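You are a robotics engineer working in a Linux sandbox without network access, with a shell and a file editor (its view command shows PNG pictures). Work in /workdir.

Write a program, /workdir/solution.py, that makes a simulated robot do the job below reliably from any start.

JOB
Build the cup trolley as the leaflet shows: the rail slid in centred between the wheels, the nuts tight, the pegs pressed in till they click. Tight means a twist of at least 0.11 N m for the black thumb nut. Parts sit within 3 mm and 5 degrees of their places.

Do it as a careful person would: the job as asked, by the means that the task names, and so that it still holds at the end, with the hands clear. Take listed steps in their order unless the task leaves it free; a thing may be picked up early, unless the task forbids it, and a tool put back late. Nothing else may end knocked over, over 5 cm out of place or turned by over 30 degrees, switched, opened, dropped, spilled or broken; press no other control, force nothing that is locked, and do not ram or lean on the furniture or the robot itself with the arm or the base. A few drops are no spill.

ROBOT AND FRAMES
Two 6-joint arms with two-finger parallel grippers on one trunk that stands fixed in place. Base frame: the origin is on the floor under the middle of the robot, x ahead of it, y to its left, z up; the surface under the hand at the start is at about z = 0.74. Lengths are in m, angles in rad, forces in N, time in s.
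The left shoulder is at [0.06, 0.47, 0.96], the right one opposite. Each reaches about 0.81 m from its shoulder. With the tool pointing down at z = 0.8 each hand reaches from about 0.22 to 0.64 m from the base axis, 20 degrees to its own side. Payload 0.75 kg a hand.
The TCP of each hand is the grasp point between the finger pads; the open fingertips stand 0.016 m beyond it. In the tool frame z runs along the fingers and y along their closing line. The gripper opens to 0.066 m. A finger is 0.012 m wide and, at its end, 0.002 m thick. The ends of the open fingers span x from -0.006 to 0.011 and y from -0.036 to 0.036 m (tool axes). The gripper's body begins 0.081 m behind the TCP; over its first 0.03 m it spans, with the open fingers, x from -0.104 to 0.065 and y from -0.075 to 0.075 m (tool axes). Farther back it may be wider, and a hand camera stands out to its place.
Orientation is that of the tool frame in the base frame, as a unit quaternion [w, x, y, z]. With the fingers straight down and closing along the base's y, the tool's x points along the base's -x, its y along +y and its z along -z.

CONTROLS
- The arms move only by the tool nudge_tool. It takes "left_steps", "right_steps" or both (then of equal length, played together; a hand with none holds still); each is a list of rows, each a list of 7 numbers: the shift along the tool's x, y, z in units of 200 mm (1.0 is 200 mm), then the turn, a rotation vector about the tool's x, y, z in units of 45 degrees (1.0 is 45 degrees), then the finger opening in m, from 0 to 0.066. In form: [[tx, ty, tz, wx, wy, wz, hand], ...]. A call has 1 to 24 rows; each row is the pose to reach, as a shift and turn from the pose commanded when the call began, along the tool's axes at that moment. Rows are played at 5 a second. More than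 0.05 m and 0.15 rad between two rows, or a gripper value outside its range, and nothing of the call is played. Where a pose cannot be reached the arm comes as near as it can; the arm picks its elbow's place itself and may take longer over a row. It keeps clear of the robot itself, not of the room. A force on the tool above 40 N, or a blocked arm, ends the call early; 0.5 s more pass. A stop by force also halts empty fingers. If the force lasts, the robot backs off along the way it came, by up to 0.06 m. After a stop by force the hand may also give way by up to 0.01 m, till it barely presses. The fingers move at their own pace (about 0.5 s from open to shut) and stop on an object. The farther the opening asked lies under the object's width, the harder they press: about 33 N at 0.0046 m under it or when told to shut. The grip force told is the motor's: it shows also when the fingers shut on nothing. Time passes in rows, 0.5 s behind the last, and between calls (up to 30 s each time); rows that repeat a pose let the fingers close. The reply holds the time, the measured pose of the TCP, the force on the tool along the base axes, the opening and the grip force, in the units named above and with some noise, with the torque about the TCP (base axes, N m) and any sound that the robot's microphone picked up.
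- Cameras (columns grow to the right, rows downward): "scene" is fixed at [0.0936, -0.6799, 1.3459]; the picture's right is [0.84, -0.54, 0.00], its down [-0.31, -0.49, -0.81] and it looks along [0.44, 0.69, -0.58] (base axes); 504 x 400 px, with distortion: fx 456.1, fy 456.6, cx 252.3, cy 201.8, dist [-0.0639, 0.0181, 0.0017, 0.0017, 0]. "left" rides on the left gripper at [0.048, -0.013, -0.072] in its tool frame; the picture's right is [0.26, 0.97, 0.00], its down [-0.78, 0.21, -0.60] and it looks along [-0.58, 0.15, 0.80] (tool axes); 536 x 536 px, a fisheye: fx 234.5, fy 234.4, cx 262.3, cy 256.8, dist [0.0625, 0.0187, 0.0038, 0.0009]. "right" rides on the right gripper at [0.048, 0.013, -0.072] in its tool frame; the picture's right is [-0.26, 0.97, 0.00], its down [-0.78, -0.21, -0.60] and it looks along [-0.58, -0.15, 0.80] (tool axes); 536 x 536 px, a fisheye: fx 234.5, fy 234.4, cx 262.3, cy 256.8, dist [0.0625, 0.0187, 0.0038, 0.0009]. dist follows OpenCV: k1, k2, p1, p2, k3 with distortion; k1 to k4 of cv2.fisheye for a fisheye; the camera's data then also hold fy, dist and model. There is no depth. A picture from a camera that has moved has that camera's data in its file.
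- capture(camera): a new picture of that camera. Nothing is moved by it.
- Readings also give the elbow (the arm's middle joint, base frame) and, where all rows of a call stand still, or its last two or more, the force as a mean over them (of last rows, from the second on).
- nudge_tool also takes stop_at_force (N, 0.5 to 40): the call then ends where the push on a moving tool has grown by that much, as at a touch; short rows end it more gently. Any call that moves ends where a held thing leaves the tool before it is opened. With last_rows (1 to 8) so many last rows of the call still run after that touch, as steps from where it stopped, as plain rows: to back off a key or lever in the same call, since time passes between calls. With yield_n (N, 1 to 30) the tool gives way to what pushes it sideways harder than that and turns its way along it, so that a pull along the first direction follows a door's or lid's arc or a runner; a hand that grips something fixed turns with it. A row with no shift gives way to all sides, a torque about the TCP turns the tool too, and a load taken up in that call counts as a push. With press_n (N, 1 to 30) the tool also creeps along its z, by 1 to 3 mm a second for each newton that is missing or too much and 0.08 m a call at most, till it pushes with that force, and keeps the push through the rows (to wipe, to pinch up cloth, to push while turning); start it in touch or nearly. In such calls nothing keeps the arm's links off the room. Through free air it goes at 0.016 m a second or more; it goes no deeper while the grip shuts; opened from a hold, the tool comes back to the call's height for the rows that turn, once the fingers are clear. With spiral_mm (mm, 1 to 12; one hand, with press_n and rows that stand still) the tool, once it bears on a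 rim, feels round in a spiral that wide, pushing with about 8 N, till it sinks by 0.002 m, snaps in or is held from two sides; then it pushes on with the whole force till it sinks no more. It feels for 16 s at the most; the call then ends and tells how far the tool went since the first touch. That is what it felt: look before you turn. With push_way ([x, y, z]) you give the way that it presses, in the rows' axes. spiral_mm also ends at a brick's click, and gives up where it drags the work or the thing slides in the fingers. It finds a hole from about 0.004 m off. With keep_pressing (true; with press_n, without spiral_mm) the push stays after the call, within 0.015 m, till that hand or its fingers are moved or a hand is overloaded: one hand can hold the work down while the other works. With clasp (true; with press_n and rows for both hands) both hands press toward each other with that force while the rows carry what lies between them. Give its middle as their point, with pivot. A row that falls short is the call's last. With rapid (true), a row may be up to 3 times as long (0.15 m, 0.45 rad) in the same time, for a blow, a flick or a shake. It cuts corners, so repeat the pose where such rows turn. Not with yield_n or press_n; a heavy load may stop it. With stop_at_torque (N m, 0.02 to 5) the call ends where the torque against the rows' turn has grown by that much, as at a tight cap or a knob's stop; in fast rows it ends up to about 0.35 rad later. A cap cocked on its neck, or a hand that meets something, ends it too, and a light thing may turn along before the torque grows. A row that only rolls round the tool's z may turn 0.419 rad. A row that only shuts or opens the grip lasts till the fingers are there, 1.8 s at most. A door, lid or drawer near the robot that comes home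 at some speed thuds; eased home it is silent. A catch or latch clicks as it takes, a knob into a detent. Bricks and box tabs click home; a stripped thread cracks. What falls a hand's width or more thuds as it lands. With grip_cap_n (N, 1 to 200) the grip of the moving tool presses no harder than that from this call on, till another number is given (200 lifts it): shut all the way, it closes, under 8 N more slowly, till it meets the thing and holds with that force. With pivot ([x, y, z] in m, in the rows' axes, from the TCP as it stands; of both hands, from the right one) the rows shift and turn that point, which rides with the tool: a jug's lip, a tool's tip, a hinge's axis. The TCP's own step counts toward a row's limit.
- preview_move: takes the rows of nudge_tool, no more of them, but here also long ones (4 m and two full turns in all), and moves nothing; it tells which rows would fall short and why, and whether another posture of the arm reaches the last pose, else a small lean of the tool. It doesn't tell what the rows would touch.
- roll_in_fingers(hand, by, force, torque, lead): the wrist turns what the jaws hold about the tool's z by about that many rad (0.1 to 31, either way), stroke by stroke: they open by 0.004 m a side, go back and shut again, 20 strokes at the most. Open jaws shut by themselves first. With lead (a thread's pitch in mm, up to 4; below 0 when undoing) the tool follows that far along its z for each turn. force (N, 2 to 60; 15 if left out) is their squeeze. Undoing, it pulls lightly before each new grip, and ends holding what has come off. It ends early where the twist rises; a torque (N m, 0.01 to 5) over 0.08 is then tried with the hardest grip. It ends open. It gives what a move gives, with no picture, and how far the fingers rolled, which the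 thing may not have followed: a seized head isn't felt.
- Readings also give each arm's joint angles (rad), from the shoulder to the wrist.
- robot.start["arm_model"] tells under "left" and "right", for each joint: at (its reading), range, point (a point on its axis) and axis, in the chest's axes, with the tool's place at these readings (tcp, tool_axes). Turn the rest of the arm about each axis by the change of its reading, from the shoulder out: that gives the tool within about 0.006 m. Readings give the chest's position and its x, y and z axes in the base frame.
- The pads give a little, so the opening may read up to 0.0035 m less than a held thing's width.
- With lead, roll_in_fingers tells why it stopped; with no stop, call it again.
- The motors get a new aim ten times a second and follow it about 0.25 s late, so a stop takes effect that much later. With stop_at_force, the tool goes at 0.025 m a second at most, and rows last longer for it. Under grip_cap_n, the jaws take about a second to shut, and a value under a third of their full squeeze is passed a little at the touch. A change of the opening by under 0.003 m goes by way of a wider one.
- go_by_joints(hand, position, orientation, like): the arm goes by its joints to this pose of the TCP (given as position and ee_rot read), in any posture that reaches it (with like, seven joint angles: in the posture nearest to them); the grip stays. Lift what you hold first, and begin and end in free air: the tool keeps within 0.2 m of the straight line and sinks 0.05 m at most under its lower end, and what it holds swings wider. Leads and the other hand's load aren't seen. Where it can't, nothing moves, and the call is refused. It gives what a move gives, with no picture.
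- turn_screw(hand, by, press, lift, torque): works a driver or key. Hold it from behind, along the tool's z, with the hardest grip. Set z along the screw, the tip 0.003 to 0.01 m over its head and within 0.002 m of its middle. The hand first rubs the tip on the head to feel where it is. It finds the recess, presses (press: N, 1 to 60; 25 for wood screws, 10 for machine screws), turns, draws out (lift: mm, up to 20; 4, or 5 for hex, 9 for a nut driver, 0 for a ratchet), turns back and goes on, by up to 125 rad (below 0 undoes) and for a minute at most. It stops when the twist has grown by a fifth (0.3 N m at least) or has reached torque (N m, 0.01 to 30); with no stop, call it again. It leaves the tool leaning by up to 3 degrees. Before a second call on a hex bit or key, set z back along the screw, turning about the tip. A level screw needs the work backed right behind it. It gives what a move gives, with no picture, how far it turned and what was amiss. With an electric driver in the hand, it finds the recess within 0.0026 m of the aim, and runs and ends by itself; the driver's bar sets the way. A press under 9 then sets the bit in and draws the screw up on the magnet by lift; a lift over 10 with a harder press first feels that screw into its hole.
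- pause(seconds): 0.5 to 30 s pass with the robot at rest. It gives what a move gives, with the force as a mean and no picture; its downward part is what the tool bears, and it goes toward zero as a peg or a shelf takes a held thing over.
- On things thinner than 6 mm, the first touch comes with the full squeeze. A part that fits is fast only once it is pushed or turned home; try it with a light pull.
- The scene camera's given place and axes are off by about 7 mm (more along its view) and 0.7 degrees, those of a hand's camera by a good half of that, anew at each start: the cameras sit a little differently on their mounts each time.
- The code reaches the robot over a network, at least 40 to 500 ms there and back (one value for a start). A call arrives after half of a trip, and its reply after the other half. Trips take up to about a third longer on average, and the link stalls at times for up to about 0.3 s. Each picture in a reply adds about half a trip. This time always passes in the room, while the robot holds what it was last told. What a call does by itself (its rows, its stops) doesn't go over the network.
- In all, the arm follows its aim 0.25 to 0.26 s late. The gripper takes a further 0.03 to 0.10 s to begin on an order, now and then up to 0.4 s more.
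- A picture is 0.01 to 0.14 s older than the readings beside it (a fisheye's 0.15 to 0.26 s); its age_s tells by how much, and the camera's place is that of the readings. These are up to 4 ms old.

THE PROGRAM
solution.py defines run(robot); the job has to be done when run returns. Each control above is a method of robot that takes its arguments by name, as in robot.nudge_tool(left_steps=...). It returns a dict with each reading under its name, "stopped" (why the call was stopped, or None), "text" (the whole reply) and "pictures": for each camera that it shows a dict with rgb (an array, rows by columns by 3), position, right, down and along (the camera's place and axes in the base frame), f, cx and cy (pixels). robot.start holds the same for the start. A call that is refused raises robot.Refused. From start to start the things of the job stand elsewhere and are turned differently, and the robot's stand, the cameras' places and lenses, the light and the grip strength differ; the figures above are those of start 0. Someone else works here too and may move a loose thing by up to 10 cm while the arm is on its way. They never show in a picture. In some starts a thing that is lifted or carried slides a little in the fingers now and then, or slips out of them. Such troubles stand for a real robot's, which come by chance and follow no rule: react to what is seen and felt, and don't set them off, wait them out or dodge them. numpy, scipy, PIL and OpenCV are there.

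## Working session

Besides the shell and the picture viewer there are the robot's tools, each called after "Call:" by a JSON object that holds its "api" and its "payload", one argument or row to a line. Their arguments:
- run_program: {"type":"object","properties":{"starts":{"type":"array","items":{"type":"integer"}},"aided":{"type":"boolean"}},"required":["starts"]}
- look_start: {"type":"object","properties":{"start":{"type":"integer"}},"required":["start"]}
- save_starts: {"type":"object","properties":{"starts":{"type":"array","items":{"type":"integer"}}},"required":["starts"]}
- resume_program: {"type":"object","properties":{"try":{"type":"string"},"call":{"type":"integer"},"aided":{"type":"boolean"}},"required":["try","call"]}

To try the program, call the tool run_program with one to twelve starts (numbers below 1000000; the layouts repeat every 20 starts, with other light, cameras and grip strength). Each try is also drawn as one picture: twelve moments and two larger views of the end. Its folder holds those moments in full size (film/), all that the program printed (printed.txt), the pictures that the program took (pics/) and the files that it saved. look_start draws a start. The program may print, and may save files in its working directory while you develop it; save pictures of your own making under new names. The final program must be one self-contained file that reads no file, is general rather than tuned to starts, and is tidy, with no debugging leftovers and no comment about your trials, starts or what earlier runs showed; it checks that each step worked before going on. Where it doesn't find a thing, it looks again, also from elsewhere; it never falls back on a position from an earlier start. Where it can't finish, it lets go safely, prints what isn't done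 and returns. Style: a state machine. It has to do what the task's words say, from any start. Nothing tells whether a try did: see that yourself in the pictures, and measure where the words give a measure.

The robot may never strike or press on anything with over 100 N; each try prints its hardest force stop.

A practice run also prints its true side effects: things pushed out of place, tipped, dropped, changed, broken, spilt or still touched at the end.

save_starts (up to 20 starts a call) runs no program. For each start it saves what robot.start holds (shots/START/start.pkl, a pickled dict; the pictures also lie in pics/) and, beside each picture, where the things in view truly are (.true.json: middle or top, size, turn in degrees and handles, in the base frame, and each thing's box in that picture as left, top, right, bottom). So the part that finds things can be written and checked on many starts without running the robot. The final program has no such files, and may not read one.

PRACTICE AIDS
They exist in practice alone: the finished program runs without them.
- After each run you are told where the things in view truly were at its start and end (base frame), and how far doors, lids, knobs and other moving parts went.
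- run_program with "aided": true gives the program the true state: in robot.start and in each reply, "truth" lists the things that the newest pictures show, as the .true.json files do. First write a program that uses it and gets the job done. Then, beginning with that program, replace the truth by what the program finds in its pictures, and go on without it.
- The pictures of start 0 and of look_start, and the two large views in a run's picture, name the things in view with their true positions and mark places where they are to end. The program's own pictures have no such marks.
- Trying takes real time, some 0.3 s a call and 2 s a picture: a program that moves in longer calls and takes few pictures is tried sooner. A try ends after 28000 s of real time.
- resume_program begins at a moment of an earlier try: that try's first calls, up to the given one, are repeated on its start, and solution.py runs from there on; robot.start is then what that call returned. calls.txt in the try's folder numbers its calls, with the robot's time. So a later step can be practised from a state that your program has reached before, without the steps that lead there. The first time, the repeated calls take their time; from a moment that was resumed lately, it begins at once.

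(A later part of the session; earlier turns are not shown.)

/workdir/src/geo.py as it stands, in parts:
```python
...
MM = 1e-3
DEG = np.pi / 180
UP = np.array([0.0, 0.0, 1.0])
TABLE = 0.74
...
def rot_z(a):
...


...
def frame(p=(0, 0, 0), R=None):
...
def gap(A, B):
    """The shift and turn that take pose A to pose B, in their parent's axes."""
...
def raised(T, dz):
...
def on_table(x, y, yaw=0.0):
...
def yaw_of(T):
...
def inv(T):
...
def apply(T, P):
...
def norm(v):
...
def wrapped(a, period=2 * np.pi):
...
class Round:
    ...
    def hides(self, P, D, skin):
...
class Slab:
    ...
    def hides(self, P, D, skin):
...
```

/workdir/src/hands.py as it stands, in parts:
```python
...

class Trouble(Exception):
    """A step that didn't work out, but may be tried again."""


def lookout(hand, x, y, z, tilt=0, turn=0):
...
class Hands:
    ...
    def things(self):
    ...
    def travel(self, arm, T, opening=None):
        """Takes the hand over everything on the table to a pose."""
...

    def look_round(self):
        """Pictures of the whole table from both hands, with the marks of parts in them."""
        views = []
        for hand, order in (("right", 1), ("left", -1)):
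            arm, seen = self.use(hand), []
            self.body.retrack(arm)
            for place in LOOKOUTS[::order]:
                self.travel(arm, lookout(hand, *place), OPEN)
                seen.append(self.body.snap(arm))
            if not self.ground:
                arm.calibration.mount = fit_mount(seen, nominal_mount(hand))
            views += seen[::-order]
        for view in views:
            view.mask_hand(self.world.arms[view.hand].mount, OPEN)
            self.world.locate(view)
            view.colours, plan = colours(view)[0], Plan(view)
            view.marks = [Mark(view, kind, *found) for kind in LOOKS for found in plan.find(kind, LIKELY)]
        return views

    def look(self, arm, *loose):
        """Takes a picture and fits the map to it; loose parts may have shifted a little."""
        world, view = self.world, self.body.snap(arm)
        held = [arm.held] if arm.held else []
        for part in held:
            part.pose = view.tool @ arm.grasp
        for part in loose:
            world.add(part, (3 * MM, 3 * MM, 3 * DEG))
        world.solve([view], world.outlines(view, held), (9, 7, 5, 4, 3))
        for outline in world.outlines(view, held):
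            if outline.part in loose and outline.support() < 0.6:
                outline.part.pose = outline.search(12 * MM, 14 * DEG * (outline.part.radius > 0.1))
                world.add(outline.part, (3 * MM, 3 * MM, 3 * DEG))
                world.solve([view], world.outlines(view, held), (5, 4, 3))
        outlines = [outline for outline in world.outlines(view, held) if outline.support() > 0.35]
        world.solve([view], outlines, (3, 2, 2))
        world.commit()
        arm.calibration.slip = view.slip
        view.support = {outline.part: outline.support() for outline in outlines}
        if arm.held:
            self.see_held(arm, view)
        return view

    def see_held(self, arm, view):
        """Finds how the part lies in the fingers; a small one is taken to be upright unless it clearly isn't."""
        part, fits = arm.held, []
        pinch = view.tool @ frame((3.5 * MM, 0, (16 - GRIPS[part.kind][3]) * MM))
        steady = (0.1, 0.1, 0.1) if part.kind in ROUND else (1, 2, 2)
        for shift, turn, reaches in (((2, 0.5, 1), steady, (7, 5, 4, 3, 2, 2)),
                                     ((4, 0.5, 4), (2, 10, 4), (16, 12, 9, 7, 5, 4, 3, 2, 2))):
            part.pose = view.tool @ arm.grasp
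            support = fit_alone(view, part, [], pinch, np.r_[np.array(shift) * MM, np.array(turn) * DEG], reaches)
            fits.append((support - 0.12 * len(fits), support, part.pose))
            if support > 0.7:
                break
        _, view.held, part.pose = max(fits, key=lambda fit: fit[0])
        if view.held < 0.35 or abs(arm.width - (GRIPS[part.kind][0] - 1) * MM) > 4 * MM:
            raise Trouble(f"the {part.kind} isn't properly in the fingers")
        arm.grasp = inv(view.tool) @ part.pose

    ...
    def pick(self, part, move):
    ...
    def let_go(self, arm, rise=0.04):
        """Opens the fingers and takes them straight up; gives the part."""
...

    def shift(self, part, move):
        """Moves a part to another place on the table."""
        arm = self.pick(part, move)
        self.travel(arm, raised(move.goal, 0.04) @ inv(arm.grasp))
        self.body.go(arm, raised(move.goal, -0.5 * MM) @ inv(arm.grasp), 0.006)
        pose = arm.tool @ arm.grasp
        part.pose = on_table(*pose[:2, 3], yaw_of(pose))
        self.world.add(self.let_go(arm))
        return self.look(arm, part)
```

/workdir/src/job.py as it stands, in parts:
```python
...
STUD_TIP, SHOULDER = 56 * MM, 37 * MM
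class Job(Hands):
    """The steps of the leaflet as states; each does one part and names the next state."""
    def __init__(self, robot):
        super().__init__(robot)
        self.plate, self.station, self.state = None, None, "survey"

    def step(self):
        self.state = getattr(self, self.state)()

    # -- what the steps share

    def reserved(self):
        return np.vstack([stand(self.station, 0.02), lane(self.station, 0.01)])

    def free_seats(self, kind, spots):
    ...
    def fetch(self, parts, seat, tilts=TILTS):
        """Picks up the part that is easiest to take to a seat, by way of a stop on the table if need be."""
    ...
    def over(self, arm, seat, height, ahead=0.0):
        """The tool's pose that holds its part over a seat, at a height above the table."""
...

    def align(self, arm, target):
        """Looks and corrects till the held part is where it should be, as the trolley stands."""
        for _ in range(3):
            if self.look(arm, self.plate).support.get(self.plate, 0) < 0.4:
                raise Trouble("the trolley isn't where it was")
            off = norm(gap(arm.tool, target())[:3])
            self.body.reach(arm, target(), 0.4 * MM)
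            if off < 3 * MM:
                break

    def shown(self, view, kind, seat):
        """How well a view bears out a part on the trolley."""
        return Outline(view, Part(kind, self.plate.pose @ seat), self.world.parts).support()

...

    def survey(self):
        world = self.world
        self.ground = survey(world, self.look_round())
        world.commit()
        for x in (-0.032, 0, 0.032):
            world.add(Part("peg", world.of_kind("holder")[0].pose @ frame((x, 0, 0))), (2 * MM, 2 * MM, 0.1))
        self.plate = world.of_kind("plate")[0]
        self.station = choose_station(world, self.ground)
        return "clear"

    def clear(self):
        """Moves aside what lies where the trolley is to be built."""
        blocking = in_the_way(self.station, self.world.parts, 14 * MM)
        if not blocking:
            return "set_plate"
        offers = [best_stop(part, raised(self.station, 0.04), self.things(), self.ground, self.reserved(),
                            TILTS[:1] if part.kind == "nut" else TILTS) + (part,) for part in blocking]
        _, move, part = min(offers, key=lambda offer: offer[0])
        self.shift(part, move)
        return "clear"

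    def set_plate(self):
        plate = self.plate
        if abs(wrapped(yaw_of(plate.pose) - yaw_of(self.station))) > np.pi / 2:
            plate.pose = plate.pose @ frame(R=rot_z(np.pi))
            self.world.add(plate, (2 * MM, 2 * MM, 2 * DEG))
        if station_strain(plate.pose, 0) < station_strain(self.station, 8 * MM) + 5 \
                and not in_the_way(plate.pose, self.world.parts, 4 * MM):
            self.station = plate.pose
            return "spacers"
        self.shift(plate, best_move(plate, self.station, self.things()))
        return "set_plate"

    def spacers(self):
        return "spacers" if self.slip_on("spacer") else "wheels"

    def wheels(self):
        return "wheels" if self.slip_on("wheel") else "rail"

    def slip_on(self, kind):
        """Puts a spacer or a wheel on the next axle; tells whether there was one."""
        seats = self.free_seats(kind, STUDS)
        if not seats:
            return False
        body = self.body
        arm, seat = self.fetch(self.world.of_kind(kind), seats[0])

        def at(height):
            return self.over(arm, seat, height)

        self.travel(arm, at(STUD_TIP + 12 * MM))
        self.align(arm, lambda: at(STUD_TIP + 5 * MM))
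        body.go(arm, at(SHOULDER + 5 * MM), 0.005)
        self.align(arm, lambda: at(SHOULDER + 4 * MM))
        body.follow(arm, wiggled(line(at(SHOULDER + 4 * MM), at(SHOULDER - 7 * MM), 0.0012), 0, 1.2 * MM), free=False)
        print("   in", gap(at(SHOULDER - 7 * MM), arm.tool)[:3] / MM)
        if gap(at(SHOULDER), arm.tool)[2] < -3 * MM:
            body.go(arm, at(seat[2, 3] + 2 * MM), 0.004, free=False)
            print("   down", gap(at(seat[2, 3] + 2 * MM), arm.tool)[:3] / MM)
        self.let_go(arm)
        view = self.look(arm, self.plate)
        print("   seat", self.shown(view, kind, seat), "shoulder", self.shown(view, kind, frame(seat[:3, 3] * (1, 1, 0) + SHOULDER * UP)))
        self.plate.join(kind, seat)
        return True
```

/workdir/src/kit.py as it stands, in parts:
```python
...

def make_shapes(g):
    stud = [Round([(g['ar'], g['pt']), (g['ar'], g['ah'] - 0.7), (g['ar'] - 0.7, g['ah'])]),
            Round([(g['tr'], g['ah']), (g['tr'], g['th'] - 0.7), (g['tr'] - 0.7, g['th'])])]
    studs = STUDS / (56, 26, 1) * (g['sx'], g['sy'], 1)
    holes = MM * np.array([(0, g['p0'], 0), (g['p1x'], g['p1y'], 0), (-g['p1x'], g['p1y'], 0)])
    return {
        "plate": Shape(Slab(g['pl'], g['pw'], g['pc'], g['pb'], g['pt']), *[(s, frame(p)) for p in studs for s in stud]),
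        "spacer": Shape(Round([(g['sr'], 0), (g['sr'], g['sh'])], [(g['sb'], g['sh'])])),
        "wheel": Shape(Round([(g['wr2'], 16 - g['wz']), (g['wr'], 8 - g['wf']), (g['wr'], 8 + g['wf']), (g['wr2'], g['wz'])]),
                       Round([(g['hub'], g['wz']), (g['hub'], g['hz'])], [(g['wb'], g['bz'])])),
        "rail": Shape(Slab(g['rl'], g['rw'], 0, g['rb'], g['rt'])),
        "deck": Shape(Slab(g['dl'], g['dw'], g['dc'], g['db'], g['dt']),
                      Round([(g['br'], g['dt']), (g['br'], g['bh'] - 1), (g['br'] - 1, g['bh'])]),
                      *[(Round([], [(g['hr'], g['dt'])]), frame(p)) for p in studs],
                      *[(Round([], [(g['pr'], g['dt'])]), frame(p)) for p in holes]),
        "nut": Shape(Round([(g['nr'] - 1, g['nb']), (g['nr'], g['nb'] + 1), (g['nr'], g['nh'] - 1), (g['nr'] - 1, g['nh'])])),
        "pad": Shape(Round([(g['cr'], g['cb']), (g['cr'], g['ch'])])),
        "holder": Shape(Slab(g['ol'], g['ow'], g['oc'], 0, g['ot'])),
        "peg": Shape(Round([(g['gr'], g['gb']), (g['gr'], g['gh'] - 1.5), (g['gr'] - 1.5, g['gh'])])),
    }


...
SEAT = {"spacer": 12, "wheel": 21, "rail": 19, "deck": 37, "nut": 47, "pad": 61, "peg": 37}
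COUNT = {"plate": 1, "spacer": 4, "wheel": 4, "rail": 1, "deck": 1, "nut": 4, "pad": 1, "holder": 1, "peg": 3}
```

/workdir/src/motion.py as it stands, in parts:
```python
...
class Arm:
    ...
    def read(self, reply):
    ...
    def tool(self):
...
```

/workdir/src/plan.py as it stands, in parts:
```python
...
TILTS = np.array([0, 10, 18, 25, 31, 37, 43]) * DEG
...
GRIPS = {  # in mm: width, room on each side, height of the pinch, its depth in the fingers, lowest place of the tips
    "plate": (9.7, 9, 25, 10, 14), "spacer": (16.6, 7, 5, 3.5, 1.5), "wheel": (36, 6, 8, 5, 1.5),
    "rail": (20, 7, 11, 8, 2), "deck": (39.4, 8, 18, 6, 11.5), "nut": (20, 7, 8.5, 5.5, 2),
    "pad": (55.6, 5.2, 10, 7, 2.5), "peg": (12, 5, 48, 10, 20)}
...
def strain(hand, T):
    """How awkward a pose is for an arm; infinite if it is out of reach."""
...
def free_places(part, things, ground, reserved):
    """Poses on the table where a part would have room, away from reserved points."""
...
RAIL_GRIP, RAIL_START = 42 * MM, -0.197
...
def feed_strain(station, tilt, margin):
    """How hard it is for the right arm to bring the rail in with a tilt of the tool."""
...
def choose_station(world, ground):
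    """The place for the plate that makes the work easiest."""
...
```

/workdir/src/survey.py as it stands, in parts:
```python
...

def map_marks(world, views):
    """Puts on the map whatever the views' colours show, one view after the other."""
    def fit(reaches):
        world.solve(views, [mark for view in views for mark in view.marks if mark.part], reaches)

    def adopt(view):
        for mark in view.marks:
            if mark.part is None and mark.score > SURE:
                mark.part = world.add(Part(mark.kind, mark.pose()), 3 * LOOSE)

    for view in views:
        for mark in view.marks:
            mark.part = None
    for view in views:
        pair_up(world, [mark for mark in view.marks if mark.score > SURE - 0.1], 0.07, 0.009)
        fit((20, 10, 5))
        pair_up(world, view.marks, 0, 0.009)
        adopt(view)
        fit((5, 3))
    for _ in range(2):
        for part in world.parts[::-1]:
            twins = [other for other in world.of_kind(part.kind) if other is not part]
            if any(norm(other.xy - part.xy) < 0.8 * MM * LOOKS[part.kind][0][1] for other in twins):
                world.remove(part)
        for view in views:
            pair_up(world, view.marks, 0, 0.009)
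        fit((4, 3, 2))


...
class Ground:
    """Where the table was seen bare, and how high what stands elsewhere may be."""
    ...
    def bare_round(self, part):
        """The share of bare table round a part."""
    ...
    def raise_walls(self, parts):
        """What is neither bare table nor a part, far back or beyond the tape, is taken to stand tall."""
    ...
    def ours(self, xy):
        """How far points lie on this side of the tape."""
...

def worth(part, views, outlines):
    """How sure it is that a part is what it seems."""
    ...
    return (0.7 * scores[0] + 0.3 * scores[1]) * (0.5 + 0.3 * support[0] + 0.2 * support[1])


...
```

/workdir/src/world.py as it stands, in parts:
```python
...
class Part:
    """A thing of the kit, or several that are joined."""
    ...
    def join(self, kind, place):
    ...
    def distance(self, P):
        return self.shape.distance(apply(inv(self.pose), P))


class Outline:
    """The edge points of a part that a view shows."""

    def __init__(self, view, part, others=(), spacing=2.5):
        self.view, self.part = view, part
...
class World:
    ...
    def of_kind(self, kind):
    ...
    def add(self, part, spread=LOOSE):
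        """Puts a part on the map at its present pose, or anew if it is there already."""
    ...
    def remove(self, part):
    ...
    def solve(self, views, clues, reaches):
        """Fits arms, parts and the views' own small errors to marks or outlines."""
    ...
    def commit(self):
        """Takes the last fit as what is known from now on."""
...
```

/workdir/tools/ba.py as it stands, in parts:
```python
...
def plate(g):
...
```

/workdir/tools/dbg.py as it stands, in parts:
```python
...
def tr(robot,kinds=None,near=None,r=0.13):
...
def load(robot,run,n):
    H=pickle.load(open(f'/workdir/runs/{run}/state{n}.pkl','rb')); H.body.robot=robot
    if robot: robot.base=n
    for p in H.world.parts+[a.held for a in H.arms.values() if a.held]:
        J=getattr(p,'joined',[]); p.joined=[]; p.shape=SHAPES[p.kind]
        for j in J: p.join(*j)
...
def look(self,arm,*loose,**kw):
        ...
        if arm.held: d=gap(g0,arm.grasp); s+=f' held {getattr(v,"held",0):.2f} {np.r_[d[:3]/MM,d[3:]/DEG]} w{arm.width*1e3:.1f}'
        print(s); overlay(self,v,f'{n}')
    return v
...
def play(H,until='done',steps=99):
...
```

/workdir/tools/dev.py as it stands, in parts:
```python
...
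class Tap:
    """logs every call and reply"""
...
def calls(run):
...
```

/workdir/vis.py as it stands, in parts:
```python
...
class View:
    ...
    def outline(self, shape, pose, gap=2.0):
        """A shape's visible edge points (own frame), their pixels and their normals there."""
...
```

View /workdir/v/a.png

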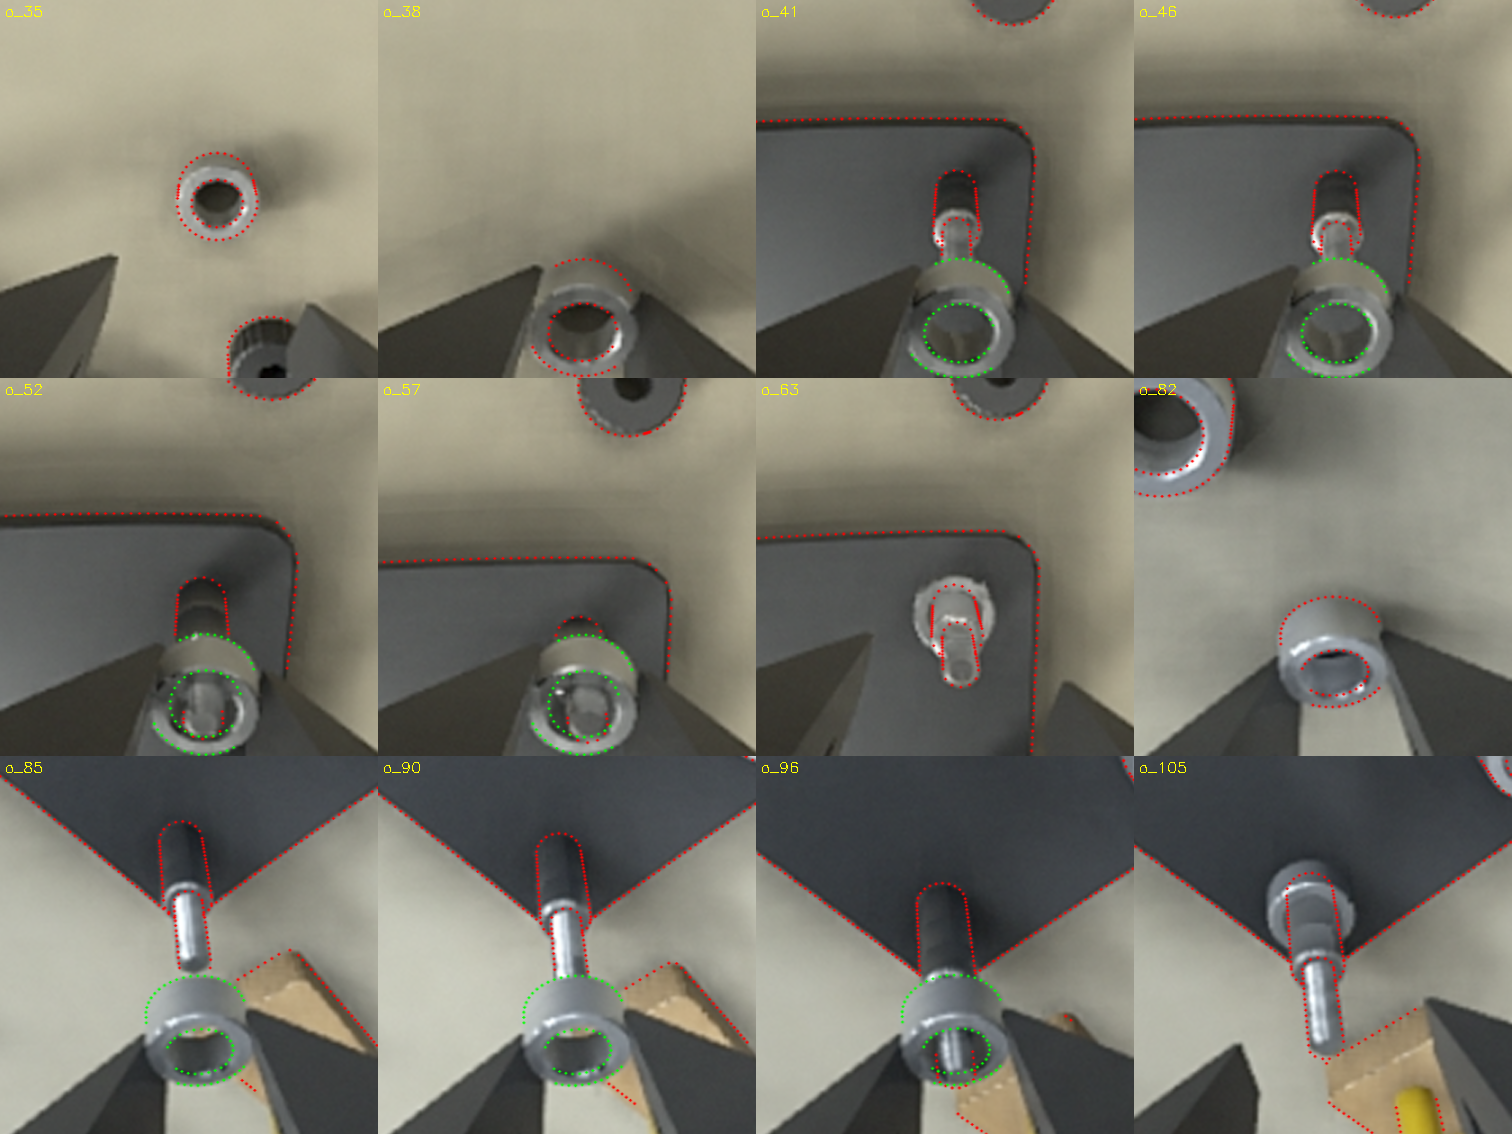

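```bash
cd /workdir; python - <<'E'
s=open('src/survey.py').read()
s=s.replace('''def map_marks(world, views):
    """Puts on the map whatever the views' colours show, one view after the other."""''','''def map_marks(world, views, search):
    """Puts on the map whatever the views' colours show, one view after the other."""''').replace("SURE - 0.1], 0.07, 0.009)","SURE - 0.1], search, 0.009)")
i=s.index('def worth(')
s=s[:i]+'''def worth(part, views, outlines, known):
    """How sure it is that a part is what it seems; one that was known before may go by its outline alone."""
    scores = sorted(mark.score for view in views for mark in view.marks if mark.part is part)[::-1] + [0, 0]
    support = sorted(outline.support() for outline in outlines if outline.part is part)[::-1] + [0, 0]
    by_colour = (0.7 * scores[0] + 0.3 * scores[1]) * (0.5 + 0.3 * support[0] + 0.2 * support[1])
    return max(by_colour, 0.75 * support[1] * (part in known))


def sift(world, worths, wanted, trolley):
    """Keeps the surest parts of each kind, and none that lies within a larger one."""
    kept = []
    for kind in ("plate", "deck", "rail", "holder", "pad", "wheel", "nut", "spacer"):
        for part in sorted(world.of_kind(kind), key=worths.get, reverse=True):
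            part.worth = worths[part]
            if part in trolley or (worths[part] > 0.5 and sum(other.kind == kind for other in kept) < wanted[kind]
                                   and all(other.distance(part.pose[:3, 3]) > 4 * MM for other in kept)):
                kept.append(part)
            else:
                world.remove(part)


def find_pegs(world, views, count):
    """Puts on the map the pegs that stand in the holder."""
    pegs = [Part("peg", holder.pose @ frame((x, 0, 0))) for holder in world.of_kind("holder") for x in PEG_ROW]
    support = {peg: sorted(Outline(view, peg, pegs).support() for view in views)[-2] for peg in pegs}
    for peg in sorted(pegs, key=support.get, reverse=True)[:count]:
        world.add(peg, (2 * MM, 2 * MM, 0.1))


def survey(world, views, wanted, trolley):
    """Finds the loose parts, the trolley if it is begun, and the arms' errors in views from above; gives the ground."""
    for part in world.of_kind("peg"):
        world.remove(part)
    known = world.parts[:]
    for part in known:
        world.add(part, (5 * MM, 5 * MM, 5 * DEG))
    for view in views:
        view.marks = [mark for mark in view.marks if not any(part.covers(mark, view) for part in trolley)]
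    map_marks(world, views, 0.01 if known else 0.07)
    ground = Ground(views)
    for part in world.parts[:]:
        if part not in known and (ground.ours(part.xy) < -15 * MM or ground.bare_round(part) < 0.6):
            world.remove(part)
    for reaches in ((5, 4, 3), (3, 2, 2), (2, 2)):
        outlines = [outline for view in views for outline in world.outlines(view)]
        marks = [mark for view in views for mark in view.marks if mark.part in world.parts]
        world.solve(views, outlines + marks, reaches)
        if reaches[0] == 3:
            sift(world, {part: worth(part, views, outlines, known) for part in world.parts}, wanted, trolley)
    world.commit()
    ground.raise_walls(world.parts)
    find_pegs(world, views, wanted["peg"])
    return ground
'''
open('src/survey.py','w').write(s)
s=open('src/world.py').read()
s=s.replace('''        return self.shape.distance(apply(inv(self.pose), P))
''','''        return self.shape.distance(apply(inv(self.pose), P))

    def covers(self, mark, view):
        """Whether a mark of a view lies on this part."""
        back = inv(self.pose)
        return self.shape.hides(apply(back, mark.pose()[None, :3, 3] + mark.P[0, 2] * UP), apply(back, view.pose[:3, 3]), -3 * MM)[0]
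''')
open('src/world.py','w').write(s)
s=open('src/kit.py').read()
s=s.replace('''

def make_shapes''','''PEG_ROW = MM * np.array([-32, 0, 32])


def make_shapes''')
open('src/kit.py','w').write(s)
s=open('src/hands.py').read()
s=s.replace('''    def look_round(self):
        """Pictures of the whole table from both hands, with the marks of parts in them."""''','''    def look_round(self, aside):
        """Pictures of the whole table from both hands, with the marks of parts in them."""''')
s=s.replace("self.travel(arm, lookout(hand, *place), OPEN)","self.travel(arm, lookout(hand, *np.add(place, aside)), OPEN)")
s=s.replace('''
class Trouble''','''ASIDES = [(0, 0, 0, 0, 0), (-0.03, 0.06, 0.02, 0, -35), (0.03, -0.05, -0.03, 10, 25)]


class Trouble''',1).replace('5, 0)]\n\nASIDES','5, 0)]\nASIDES')
s=s.replace('''    def look(self, arm, *loose):''','''    def look(self, arm, *loose, tipped=True):''').replace("self.see_held(arm, view)","self.see_held(arm, view, tipped)").replace("def see_held(self, arm, view):","def see_held(self, arm, view, tipped):")
s=s.replace('''            fits.append((support - 0.12 * len(fits), support, part.pose))
            if support > 0.7:''','''            fits.append((support - 0.2 * len(fits), support, part.pose))
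            if support > 0.6 or not tipped:''')
open('src/hands.py','w').write(s)

s=open('src/job.py').read()
s=s.replace('''        self.state = getattr(self, self.state)()
''','''        try:
            self.state = getattr(self, self.state)()
        except Trouble as trouble:
            print(f"{self.state}: {trouble}")
            self.troubles.append(self.state)
            self.state = "recover"
''').replace('''None, None, "survey"
''','''None, None, "survey"
        self.troubles = []
''')
i=s.index('    def survey(self)'); j=s.index('    def clear(self)')
s=s[:i]+'''    def survey(self):
        """Finds every part that isn't built in yet; looks again from elsewhere while one is missing."""
        world, views = self.world, []
        trolley = [self.plate] if self.plate and self.plate.joined else []
        built = [kind for part in trolley for kind in ["plate"] + [joined for joined, _ in part.joined]]
        wanted = {kind: count - built.count(kind) for kind, count in COUNT.items()}
        for aside in ASIDES:
            views += self.look_round(aside)
            self.ground = survey(world, views, wanted, trolley)
            missing = [kind for kind, count in wanted.items() if len(world.of_kind(kind)) < count]
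            if not missing:
                break
            print("missing", missing)
        else:
            raise Trouble("can't find the " + ", ".join(missing))
        self.plate = world.of_kind("plate")[0]
        self.station = self.plate.pose if trolley else choose_station(world, self.ground)
        return "clear"

    def recover(self):
        """Frees the hands after a trouble."""
        for arm in self.arms.values():
            if arm.held:
                self.put_aside(arm)
            elif arm.tool[2, 3] < TABLE + 0.1:
                self.body.go(arm, raised(arm.tool, 0.05), 0.012)
        return "survey"

    def put_aside(self, arm):
        part = arm.held
        if arm.width < (GRIPS[part.kind][0] - 5) * MM:
            self.let_go(arm)
            return
        self.body.go(arm, raised(arm.tool, 0.03), 0.008)
        part.pose = arm.tool @ arm.grasp
        places = [(cost + 20 * norm(place[:2, 3] - part.xy) + strain(arm.hand, place @ inv(arm.grasp)), place)
                  for place, cost in free_places(part, self.things(), self.ground, self.reserved())]
        self.put(arm, min(places, key=lambda offer: offer[0])[1])

'''+s[j:]
s=s.replace('''        plate = self.plate
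        if abs(wrapped''','''        plate = self.plate
        if plate.joined:
            return "spacers"
        if abs(wrapped''')
s=s.replace('''        if abs(wrapped(yaw_of(plate.pose) - yaw_of(self.station))) > np.pi / 2:
            plate.pose = plate.pose @ frame(R=rot_z(np.pi))
            self.world.add(plate, (2 * MM, 2 * MM, 2 * DEG))
''','''        self.face_station(plate)
''')
s=s.replace('''    def shown(self''','''    def face_station(self, part):
        """Names that end of a long part its front which points more the station's way."""
        if abs(wrapped(yaw_of(part.pose) - yaw_of(self.station))) > np.pi / 2:
            part.pose = part.pose @ frame(R=rot_z(np.pi))
            self.world.add(part, (2 * MM, 2 * MM, 2 * DEG))

    def shown(self''')
s=s.replace("def align(self, arm, target):","def align(self, arm, target, tipped=True):").replace("self.look(arm, self.plate).support.get","self.look(arm, self.plate, tipped=tipped).support.get")
s=s.replace("self.align(arm, lambda: at(SHOULDER + 4 * MM))","self.align(arm, lambda: at(SHOULDER + 4 * MM), False)")
s+='''
    def rail(self):
        """Slides the rail in till it lies in both pairs of wheels."""
        if not self.free_seats("rail", [np.zeros(3)]):
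            return "centre_rail"
        body, rail = self.body, self.world.of_kind("rail")[0]
        self.face_station(rail)
        tilt = min(TILTS[:4], key=lambda tilt: feed_strain(self.plate.pose, tilt, 0))
        arm, seat = self.fetch([rail], frame((RAIL_START, 0, SEAT["rail"] * MM)), np.array([tilt]))

        def at(front, lift=0.0):
            return self.over(arm, frame(), seat[2, 3] + lift, front - 0.11)

        self.travel(arm, at(RAIL_START + 0.11, 0.015))
        self.align(arm, lambda: at(RAIL_START + 0.11))
        body.go(arm, at(-0.072), 0.005)
        self.align(arm, lambda: at(-0.071))
        for front in (-0.05, -0.03, 0.04, 0.06, 0.072):
            body.go(arm, at(front), 0.002 if front < -0.04 or front > 0.05 else 0.005, free=False)
            print("   front", front, gap(at(front), arm.tool) / MM)
            self.look(arm, self.plate)
        seat = frame((apply(inv(self.plate.pose), rail.pose[:3, 3])[0], 0, seat[2, 3]))
        self.let_go(arm)
        self.plate.join("rail", seat)
        self.look(arm, self.plate)
        return "centre_rail"
'''
open('src/job.py','w').write(s)
s=open('src/hands.py').read()
i=s.index('    def shift(self')
s=s[:i]+'''    def put(self, arm, place):
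        """Sets the held part down on the table."""
        self.travel(arm, raised(place, 0.04) @ inv(arm.grasp))
        self.body.go(arm, raised(place, -0.5 * MM) @ inv(arm.grasp), 0.006, free=False)
        part, pose = arm.held, arm.tool @ arm.grasp
        part.pose = on_table(*pose[:2, 3], yaw_of(pose))
        self.world.add(self.let_go(arm))
        if self.look(arm, part).support.get(part, 0) < 0.45:
            raise Trouble(f"the {part.kind} isn't where it was put")

    def shift(self, part, move):
        self.put(self.pick(part, move), move.goal)
'''
open('src/hands.py','w').write(s)
s=open('tools/dbg.py').read()
s=s.replace("    if robot: robot.base=n\n","    if robot: robot.base=n\n    H.troubles=getattr(H,'troubles',[])\n")
s=s.replace("print(s); overlay","print(s+(' T '+tr(r,['rail','deck','plate']) if arm.held and arm.held.kind in ('rail','deck') else '')); overlay")
s+='''
RES={}
def start(robot,table):
    """resumed runs find their saved state by the clock"""
    t=robot.start['clock']
    if t<1: return Job(robot)
    best=None
    for run,n in table:
        for l in open(f'/workdir/runs/{run}/calls.txt'):
            if l.split()[0]==str(n) and (best is None or abs(float(l.split()[1])-t)<best[0]): best=(abs(float(l.split()[1])-t),run,n)
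    print('resume',best); return load(robot,*best[1:])
'''
open('tools/dbg.py','w').write(s)
E
cat > solution.py <<'E'
import sys; sys.path.insert(0,'/workdir/tools')
from dbg import *
def run(robot):
    robot=Tap(robot); H=start(robot,[]); play(H,'centre_rail',40)
E
python -c "import solution"
```

```text
(no output)
```

Call:
{"api": "run_program", "payload": {
  "starts": [2,11],
  "aided": true
}}

```text
start 2: the program ran to its end; ended at 665 s after 349 calls; force stops 2, the hardest at 40 N; side effects: none; picture: runs/015_start2/film.png
truly, at the start (base frame, m): black axle plate middle [0.512, -0.041, 0.768], turned -88.0 degrees; aluminium spacer middle [0.412, -0.061, 0.744], turned -152.0 degrees; white rail wheel middle [0.608, -0.068, 0.748], turned -85.0 degrees; aluminium spacer middle [0.519, -0.298, 0.744], turned 60.0 degrees; white rail wheel middle [0.623, -0.129, 0.748], turned -69.0 degrees; aluminium spacer middle [0.386, -0.1, 0.744], turned -79.0 degrees; white rail wheel middle [0.535, -0.229, 0.748], turned -57.0 degrees; aluminium spacer middle [0.662, -0.301, 0.744], turned 94.0 degrees; white rail wheel middle [0.61, -0.224, 0.748], turned -67.0 degrees; slotted aluminium rail middle [0.365, -0.273, 0.75], turned -60.0 degrees; blue trolley deck middle [0.564, 0.225, 0.752], turned 64.0 degrees; cork cup pad middle [0.364, 0.303, 0.748], turned -83.0 degrees; black thumb nut middle [0.432, 0.249, 0.747], turned -102.0 degrees; black thumb nut middle [0.375, 0.096, 0.747], turned -66.0 degrees; black thumb nut middle [0.449, 0.163, 0.747], turned -71.0 degrees; black thumb nut middle [0.452, 0.07, 0.747], turned -70.0 degrees
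truly, at the end (base frame, m): black axle plate middle [0.322, 0.027, 0.768], turned -92.0 degrees; aluminium spacer middle [0.35, 0.083, 0.756], turned -137.0 degrees; white rail wheel middle [0.347, -0.029, 0.769], turned -108.0 degrees; white rail wheel middle [0.295, -0.028, 0.769], turned 14.0 degrees; aluminium spacer middle [0.298, 0.084, 0.756], turned -60.0 degrees; white rail wheel middle [0.298, 0.084, 0.769], turned -29.0 degrees; white rail wheel middle [0.35, 0.083, 0.769], turned -67.0 degrees; slotted aluminium rail middle [0.321, -0.013, 0.768], turned -92.0 degrees; blue trolley deck middle [0.564, 0.225, 0.752], turned 64.0 degrees; cork cup pad middle [0.364, 0.303, 0.748], turned -83.0 degrees; black thumb nut middle [0.432, 0.249, 0.747], turned -102.0 degrees; black thumb nut middle [0.302, 0.239, 0.747], turned -65.0 degrees; black thumb nut middle [0.449, 0.163, 0.747], turned -71.0 degrees; black thumb nut middle [0.452, 0.07, 0.747], turned -70.0 degrees; yellow cup peg middle [0.378, 0.222, 0.774], turned -94.0 degrees; yellow cup peg middle [0.376, 0.19, 0.774], turned -94.0 degrees
 -0.5 -2.5]
   down [-0.1 -0.3  0.1]
 L313 r plate 0.73 [ 0.2 -0.1  0. ]
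   seat 0.6618234791503197 shoulder 0.0858429891121304
== 313 wheels t 604
  T plate[322,26,28]y-92t0 spacer[350,82,16]y-137t0 wheel[346,-31,29]y-102t0 spacer[295,-29,16]y120t0 wheel[294,-29,29]y-36t0 spacer[298,83,16]y-60t0 wheel[298,83,29]y-30t0 spacer[346,-30,16]y144t0 wheel[350,82,29]y-58t0
== 313 rail t 604
  T plate[322,26,28]y-92t0 spacer[350,82,16]y-137t0 wheel[346,-31,29]y-102t0 spacer[295,-29,16]y120t0 wheel[294,-29,29]y-36t0 spacer[298,83,16]y-60t0 wheel[298,83,29]y-30t0 spacer[346,-30,16]y144t0 wheel[350,82,29]y-58t0
 take rail [ 360.  -274.3] right cost 0.8 tilt 0 head 86
 L315 r rail 0.93 [ 1.6 -0.7  0.4]
 L318 r rail 0.69 [1.  1.1 0.6]
 L321 r plate 0.74 [0.7 1.2 0.2] held 0.91 [-0.1  0.6 -0.5 -1.5  0.   0.1] w19.3 T plate[322,26,28]y-92t0 rail[314,-170,45]y-91t0 deck[564,225,12]y64t0
 L326 r plate 0.75 [-0.2  0.6  0.1] held 0.89 [ 0.4 -1.6  1.4  3.6 -0.6 -0.1] w19.3 T plate[322,26,28]y-92t0 rail[317,-167,29]y-91t1 deck[564,225,12]y64t0
 L332 r plate 0.77 [-0.1 -0.2 -0. ] held 0.80 [-0.1 -0.1 -0.3  0.5  0.3  0.1] w19.3 T plate[322,26,28]y-92t0 rail[316,-152,30]y-92t2 deck[564,225,12]y64t0
   front -0.05 [-0.8  0.1 -1.2 -1.3  1.7 -4.7]
 L338 r plate 0.76 [ 0.3 -0.3  0.1] held 0.82 [-0.1 -0.  -0.4  0.3  0.   0.1] w19.3 T plate[322,26,28]y-92t0 rail[316,-131,29]y-92t3 deck[564,225,12]y64t0
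   front -0.03 [-0.9 -0.4 -0.8 -2.2  3.3 -4.1]
 L340 r plate 0.75 [-0.6 -0.7  0. ] held 0.80 [ 0.  -0.  -0.1 -0.   0.1  0.1] w19.3 T plate[322,26,28]y-92t0 rail[317,-112,29]y-92t3 deck[564,225,12]y64t0
   front 0.04 [-0.4 -0.1 -1.8 -4.3  2.7 -3.6]
 L342 r plate 0.80 [-1.1 -0.1 -0.2] held 0.79 [-0.   0.4 -1.  -0.7 -1.6 -0.2] w19.3 T plate[322,26,28]y-92t0 rail[319,-42,28]y-92t3 deck[564,225,12]y64t0
   front 0.06 [-0.3 -1.2 -1.1 -2.5  3.5  0.7]
 L344 r plate 0.81 [ 1.3 -0.2 -0.2] held 0.76 [ 0.2 -0.1  0.4 -0.5 -0.4  0. ] w19.3 T plate[322,26,28]y-92t0 rail[320,-23,29]y-92t2 deck[564,225,12]y64t0
   front 0.072 [ 0.1 -1.4 -1.6 -2.3  2.3  1.6]
 L346 r plate 0.83 [-1.8  0.5 -0.1] held 0.80 [ 0.1  0.  -0.1 -0.1 -0.7 -0. ] w19.3 T plate[322,26,28]y-92t0 rail[320,-11,29]y-92t1 deck[564,225,12]y64t0
 L349 r plate 0.80 [1.3 0.4 0.6]
== 349 centre_rail t 665
  T plate[322,27,28]y-92t0 spacer[350,83,16]y-137t0 wheel[347,-29,29]y-108t0 spacer[295,-28,16]y114t0 wheel[295,-28,29]y14t0 spacer[298,84,16]y-60t0 wheel[298,84,29]y-29t0 spacer[346,-29,16]y155t0 wheel[350,83,29]y-67t0 rail[321,-13,28]y-92t0

start 11: the program ran to its end; ended at 567 s after 328 calls; force stops 0; side effects: none; picture: runs/015_start11/film.png
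truly, at the start (base frame, m): black axle plate middle [0.429, 0.026, 0.768], turned -173.0 degrees; aluminium spacer middle [0.317, 0.101, 0.744], turned -87.0 degrees; white rail wheel middle [0.5, -0.123, 0.748], turned -78.0 degrees; aluminium spacer middle [0.372, -0.208, 0.744], turned -110.0 degrees; white rail wheel middle [0.436, -0.209, 0.748], turned -79.0 degrees; aluminium spacer middle [0.547, -0.041, 0.744], turned -177.0 degrees; white rail wheel middle [0.506, -0.299, 0.748], turned -128.0 degrees; aluminium spacer middle [0.566, -0.086, 0.744], turned 41.0 degrees; white rail wheel middle [0.559, -0.22, 0.748], turned -108.0 degrees; slotted aluminium rail middle [0.306, -0.216, 0.75], turned -94.0 degrees; blue trolley deck middle [0.539, 0.26, 0.752], turned -93.0 degrees; cork cup pad middle [0.402, -0.122, 0.748], turned -86.0 degrees; black thumb nut middle [0.443, 0.334, 0.747], turned -134.0 degrees; black thumb nut middle [0.529, 0.127, 0.747], turned -124.0 degrees; black thumb nut middle [0.359, 0.115, 0.747], turned 55.0 degrees; black thumb nut middle [0.428, 0.148, 0.747], turned -31.0 degrees
truly, at the end (base frame, m): black axle plate middle [0.407, 0.045, 0.768], turned -122.0 degrees; aluminium spacer middle [0.414, 0.106, 0.756], turned -130.0 degrees; white rail wheel middle [0.458, 0.079, 0.769], turned -69.0 degrees; aluminium spacer middle [0.458, 0.079, 0.756], turned -100.0 degrees; white rail wheel middle [0.355, 0.011, 0.777], turned -13.0 degrees; aluminium spacer middle [0.399, -0.016, 0.756], turned -178.0 degrees; white rail wheel middle [0.399, -0.016, 0.769], turned 173.0 degrees; aluminium spacer middle [0.355, 0.01, 0.756], turned 76.0 degrees; white rail wheel middle [0.414, 0.106, 0.769], turned -81.0 degrees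; slotted aluminium rail middle [0.372, -0.008, 0.762], turned -123.0 degrees; blue trolley deck middle [0.539, 0.26, 0.752], turned -93.0 degrees; cork cup pad middle [0.402, -0.122, 0.748], turned -86.0 degrees; black thumb nut middle [0.443, 0.334, 0.747], turned -134.0 degrees; black thumb nut middle [0.529, 0.127, 0.747], turned -124.0 degrees; black thumb nut middle [0.359, 0.115, 0.747], turned 55.0 degrees; black thumb nut middle [0.428, 0.148, 0.747], turned -31.0 degrees
0,54,29]y-66t0 spacer[440,54,16]y-99t0 wheel[341,-15,46]y-10t1 spacer[384,-42,16]y-176t0 wheel[384,-43,29]y-132t0 spacer[339,-17,16]y77t0 wheel[395,80,29]y-78t0
== 288 rail t 503
  T plate[389,19,28]y-120t0 spacer[395,80,16]y-127t0 wheel[440,54,29]y-66t0 spacer[440,54,16]y-99t0 wheel[341,-15,46]y-10t1 spacer[384,-42,16]y-176t0 wheel[384,-43,29]y-132t0 spacer[339,-17,16]y77t0 wheel[395,80,29]y-78t0
 take rail [ 306.8 -217.3] right cost 0.2 tilt 0 head 41
 L290 r rail 0.95 [-0.2 -0.2 -0.1]
 L295 r rail 0.83 [ 1.3 -0.8  0.5]
 L298 r plate 0.67 [0.2 0.6 0. ] held 0.82 [ 0.3  0.4  0.1 -1.6 -1.1 -0.3] w19.7 T plate[389,19,28]y-120t0 rail[290,-150,42]y-121t0 deck[539,260,12]y-93t0
 L303 r plate 0.69 [-0.2 -0.2  0.2] held 0.84 [ 0.3 -0.1  1.  -1.3 -0.2 -0. ] w19.7 T plate[389,19,28]y-120t0 rail[291,-149,30]y-121t2 deck[539,260,12]y-93t0
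 L308 r plate 0.67 [ 0.6  0.1 -0.1] held 0.76 [ 0.1 -0.   0.6 -0.7 -0.1 -0. ] w19.7 T plate[389,19,28]y-120t0 rail[300,-137,30]y-121t4 deck[539,260,12]y-93t0
 L313 r plate 0.65 [-0.1 -0.4  0. ] held 0.78 [ 0.   0.1  0.2  0.3  0.1 -0. ] w19.7 T plate[389,19,28]y-120t0 rail[301,-134,32]y-121t4 deck[539,260,12]y-93t0
   front -0.05 [-0.7 -0.5 -0.7  0.4  1.1  2. ]
 L317 r plate 0.69 [ 0.2  0.1 -0.1] held 0.82 [-0.   0.  -0.2 -0.4 -0.3 -0. ] w19.7 T plate[389,19,28]y-120t0 rail[310,-117,31]y-121t4 deck[539,260,12]y-93t0
   front -0.03 [ 0.  -0.8 -0.9  0.7 -0.4  5.3]
 L319 r plate 0.74 [-0.4 -0.2  0. ] held 0.86 [ 0.1 -0.   0.5  0.3  0.2 -0.2] w19.7 T plate[390,19,28]y-120t0 rail[320,-100,31]y-120t4 deck[539,260,12]y-93t0
   front 0.04 [ -0.6  -2.2  -2.9 -10.7   4.2   3.1]
 L321 r plate 0.73 [-0.6 -0.2 -0.2] held 0.75 [-0.  -0.1  0.1  0.1  0.2  0.1] w19.7 T plate[390,19,28]y-120t0 rail[355,-42,29]y-121t5 deck[539,260,12]y-93t0
   front 0.06 [ -0.6  -3.   -4.2 -15.4   7.4   2.4]
 L323 r plate 0.72 [ 5.   7.9 -0.9] held 0.75 [ 0.2  0.1 -0.3 -0.3 -0.6 -0.1] w19.7 T plate[395,28,28]y-121t0 rail[364,-25,28]y-121t4 deck[539,260,12]y-93t0
   front 0.072 [ -0.7  -3.6  -5.3 -16.4   5.5   2.4]
 L325 r plate 0.60 [12.5 13.6  2.8] held 0.76 [ 0.2 -0.1 -0.4 -0.1 -0.9  0. ] w19.7 T plate[407,45,28]y-122t0 rail[374,-7,27]y-122t4 deck[539,260,12]y-93t0
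 L328 r plate 0.59 [-1.1  6.  -4.7]
== 328 centre_rail t 567
  T plate[407,45,28]y-122t0 spacer[414,106,16]y-130t0 wheel[458,79,29]y-69t0 spacer[458,79,16]y-100t0 wheel[355,11,37]y-13t4 spacer[399,-16,16]y-178t0 wheel[399,-16,29]y173t0 spacer[355,10,16]y76t0 wheel[414,106,29]y-81t0 rail[372,-8,22]y-123t0
```

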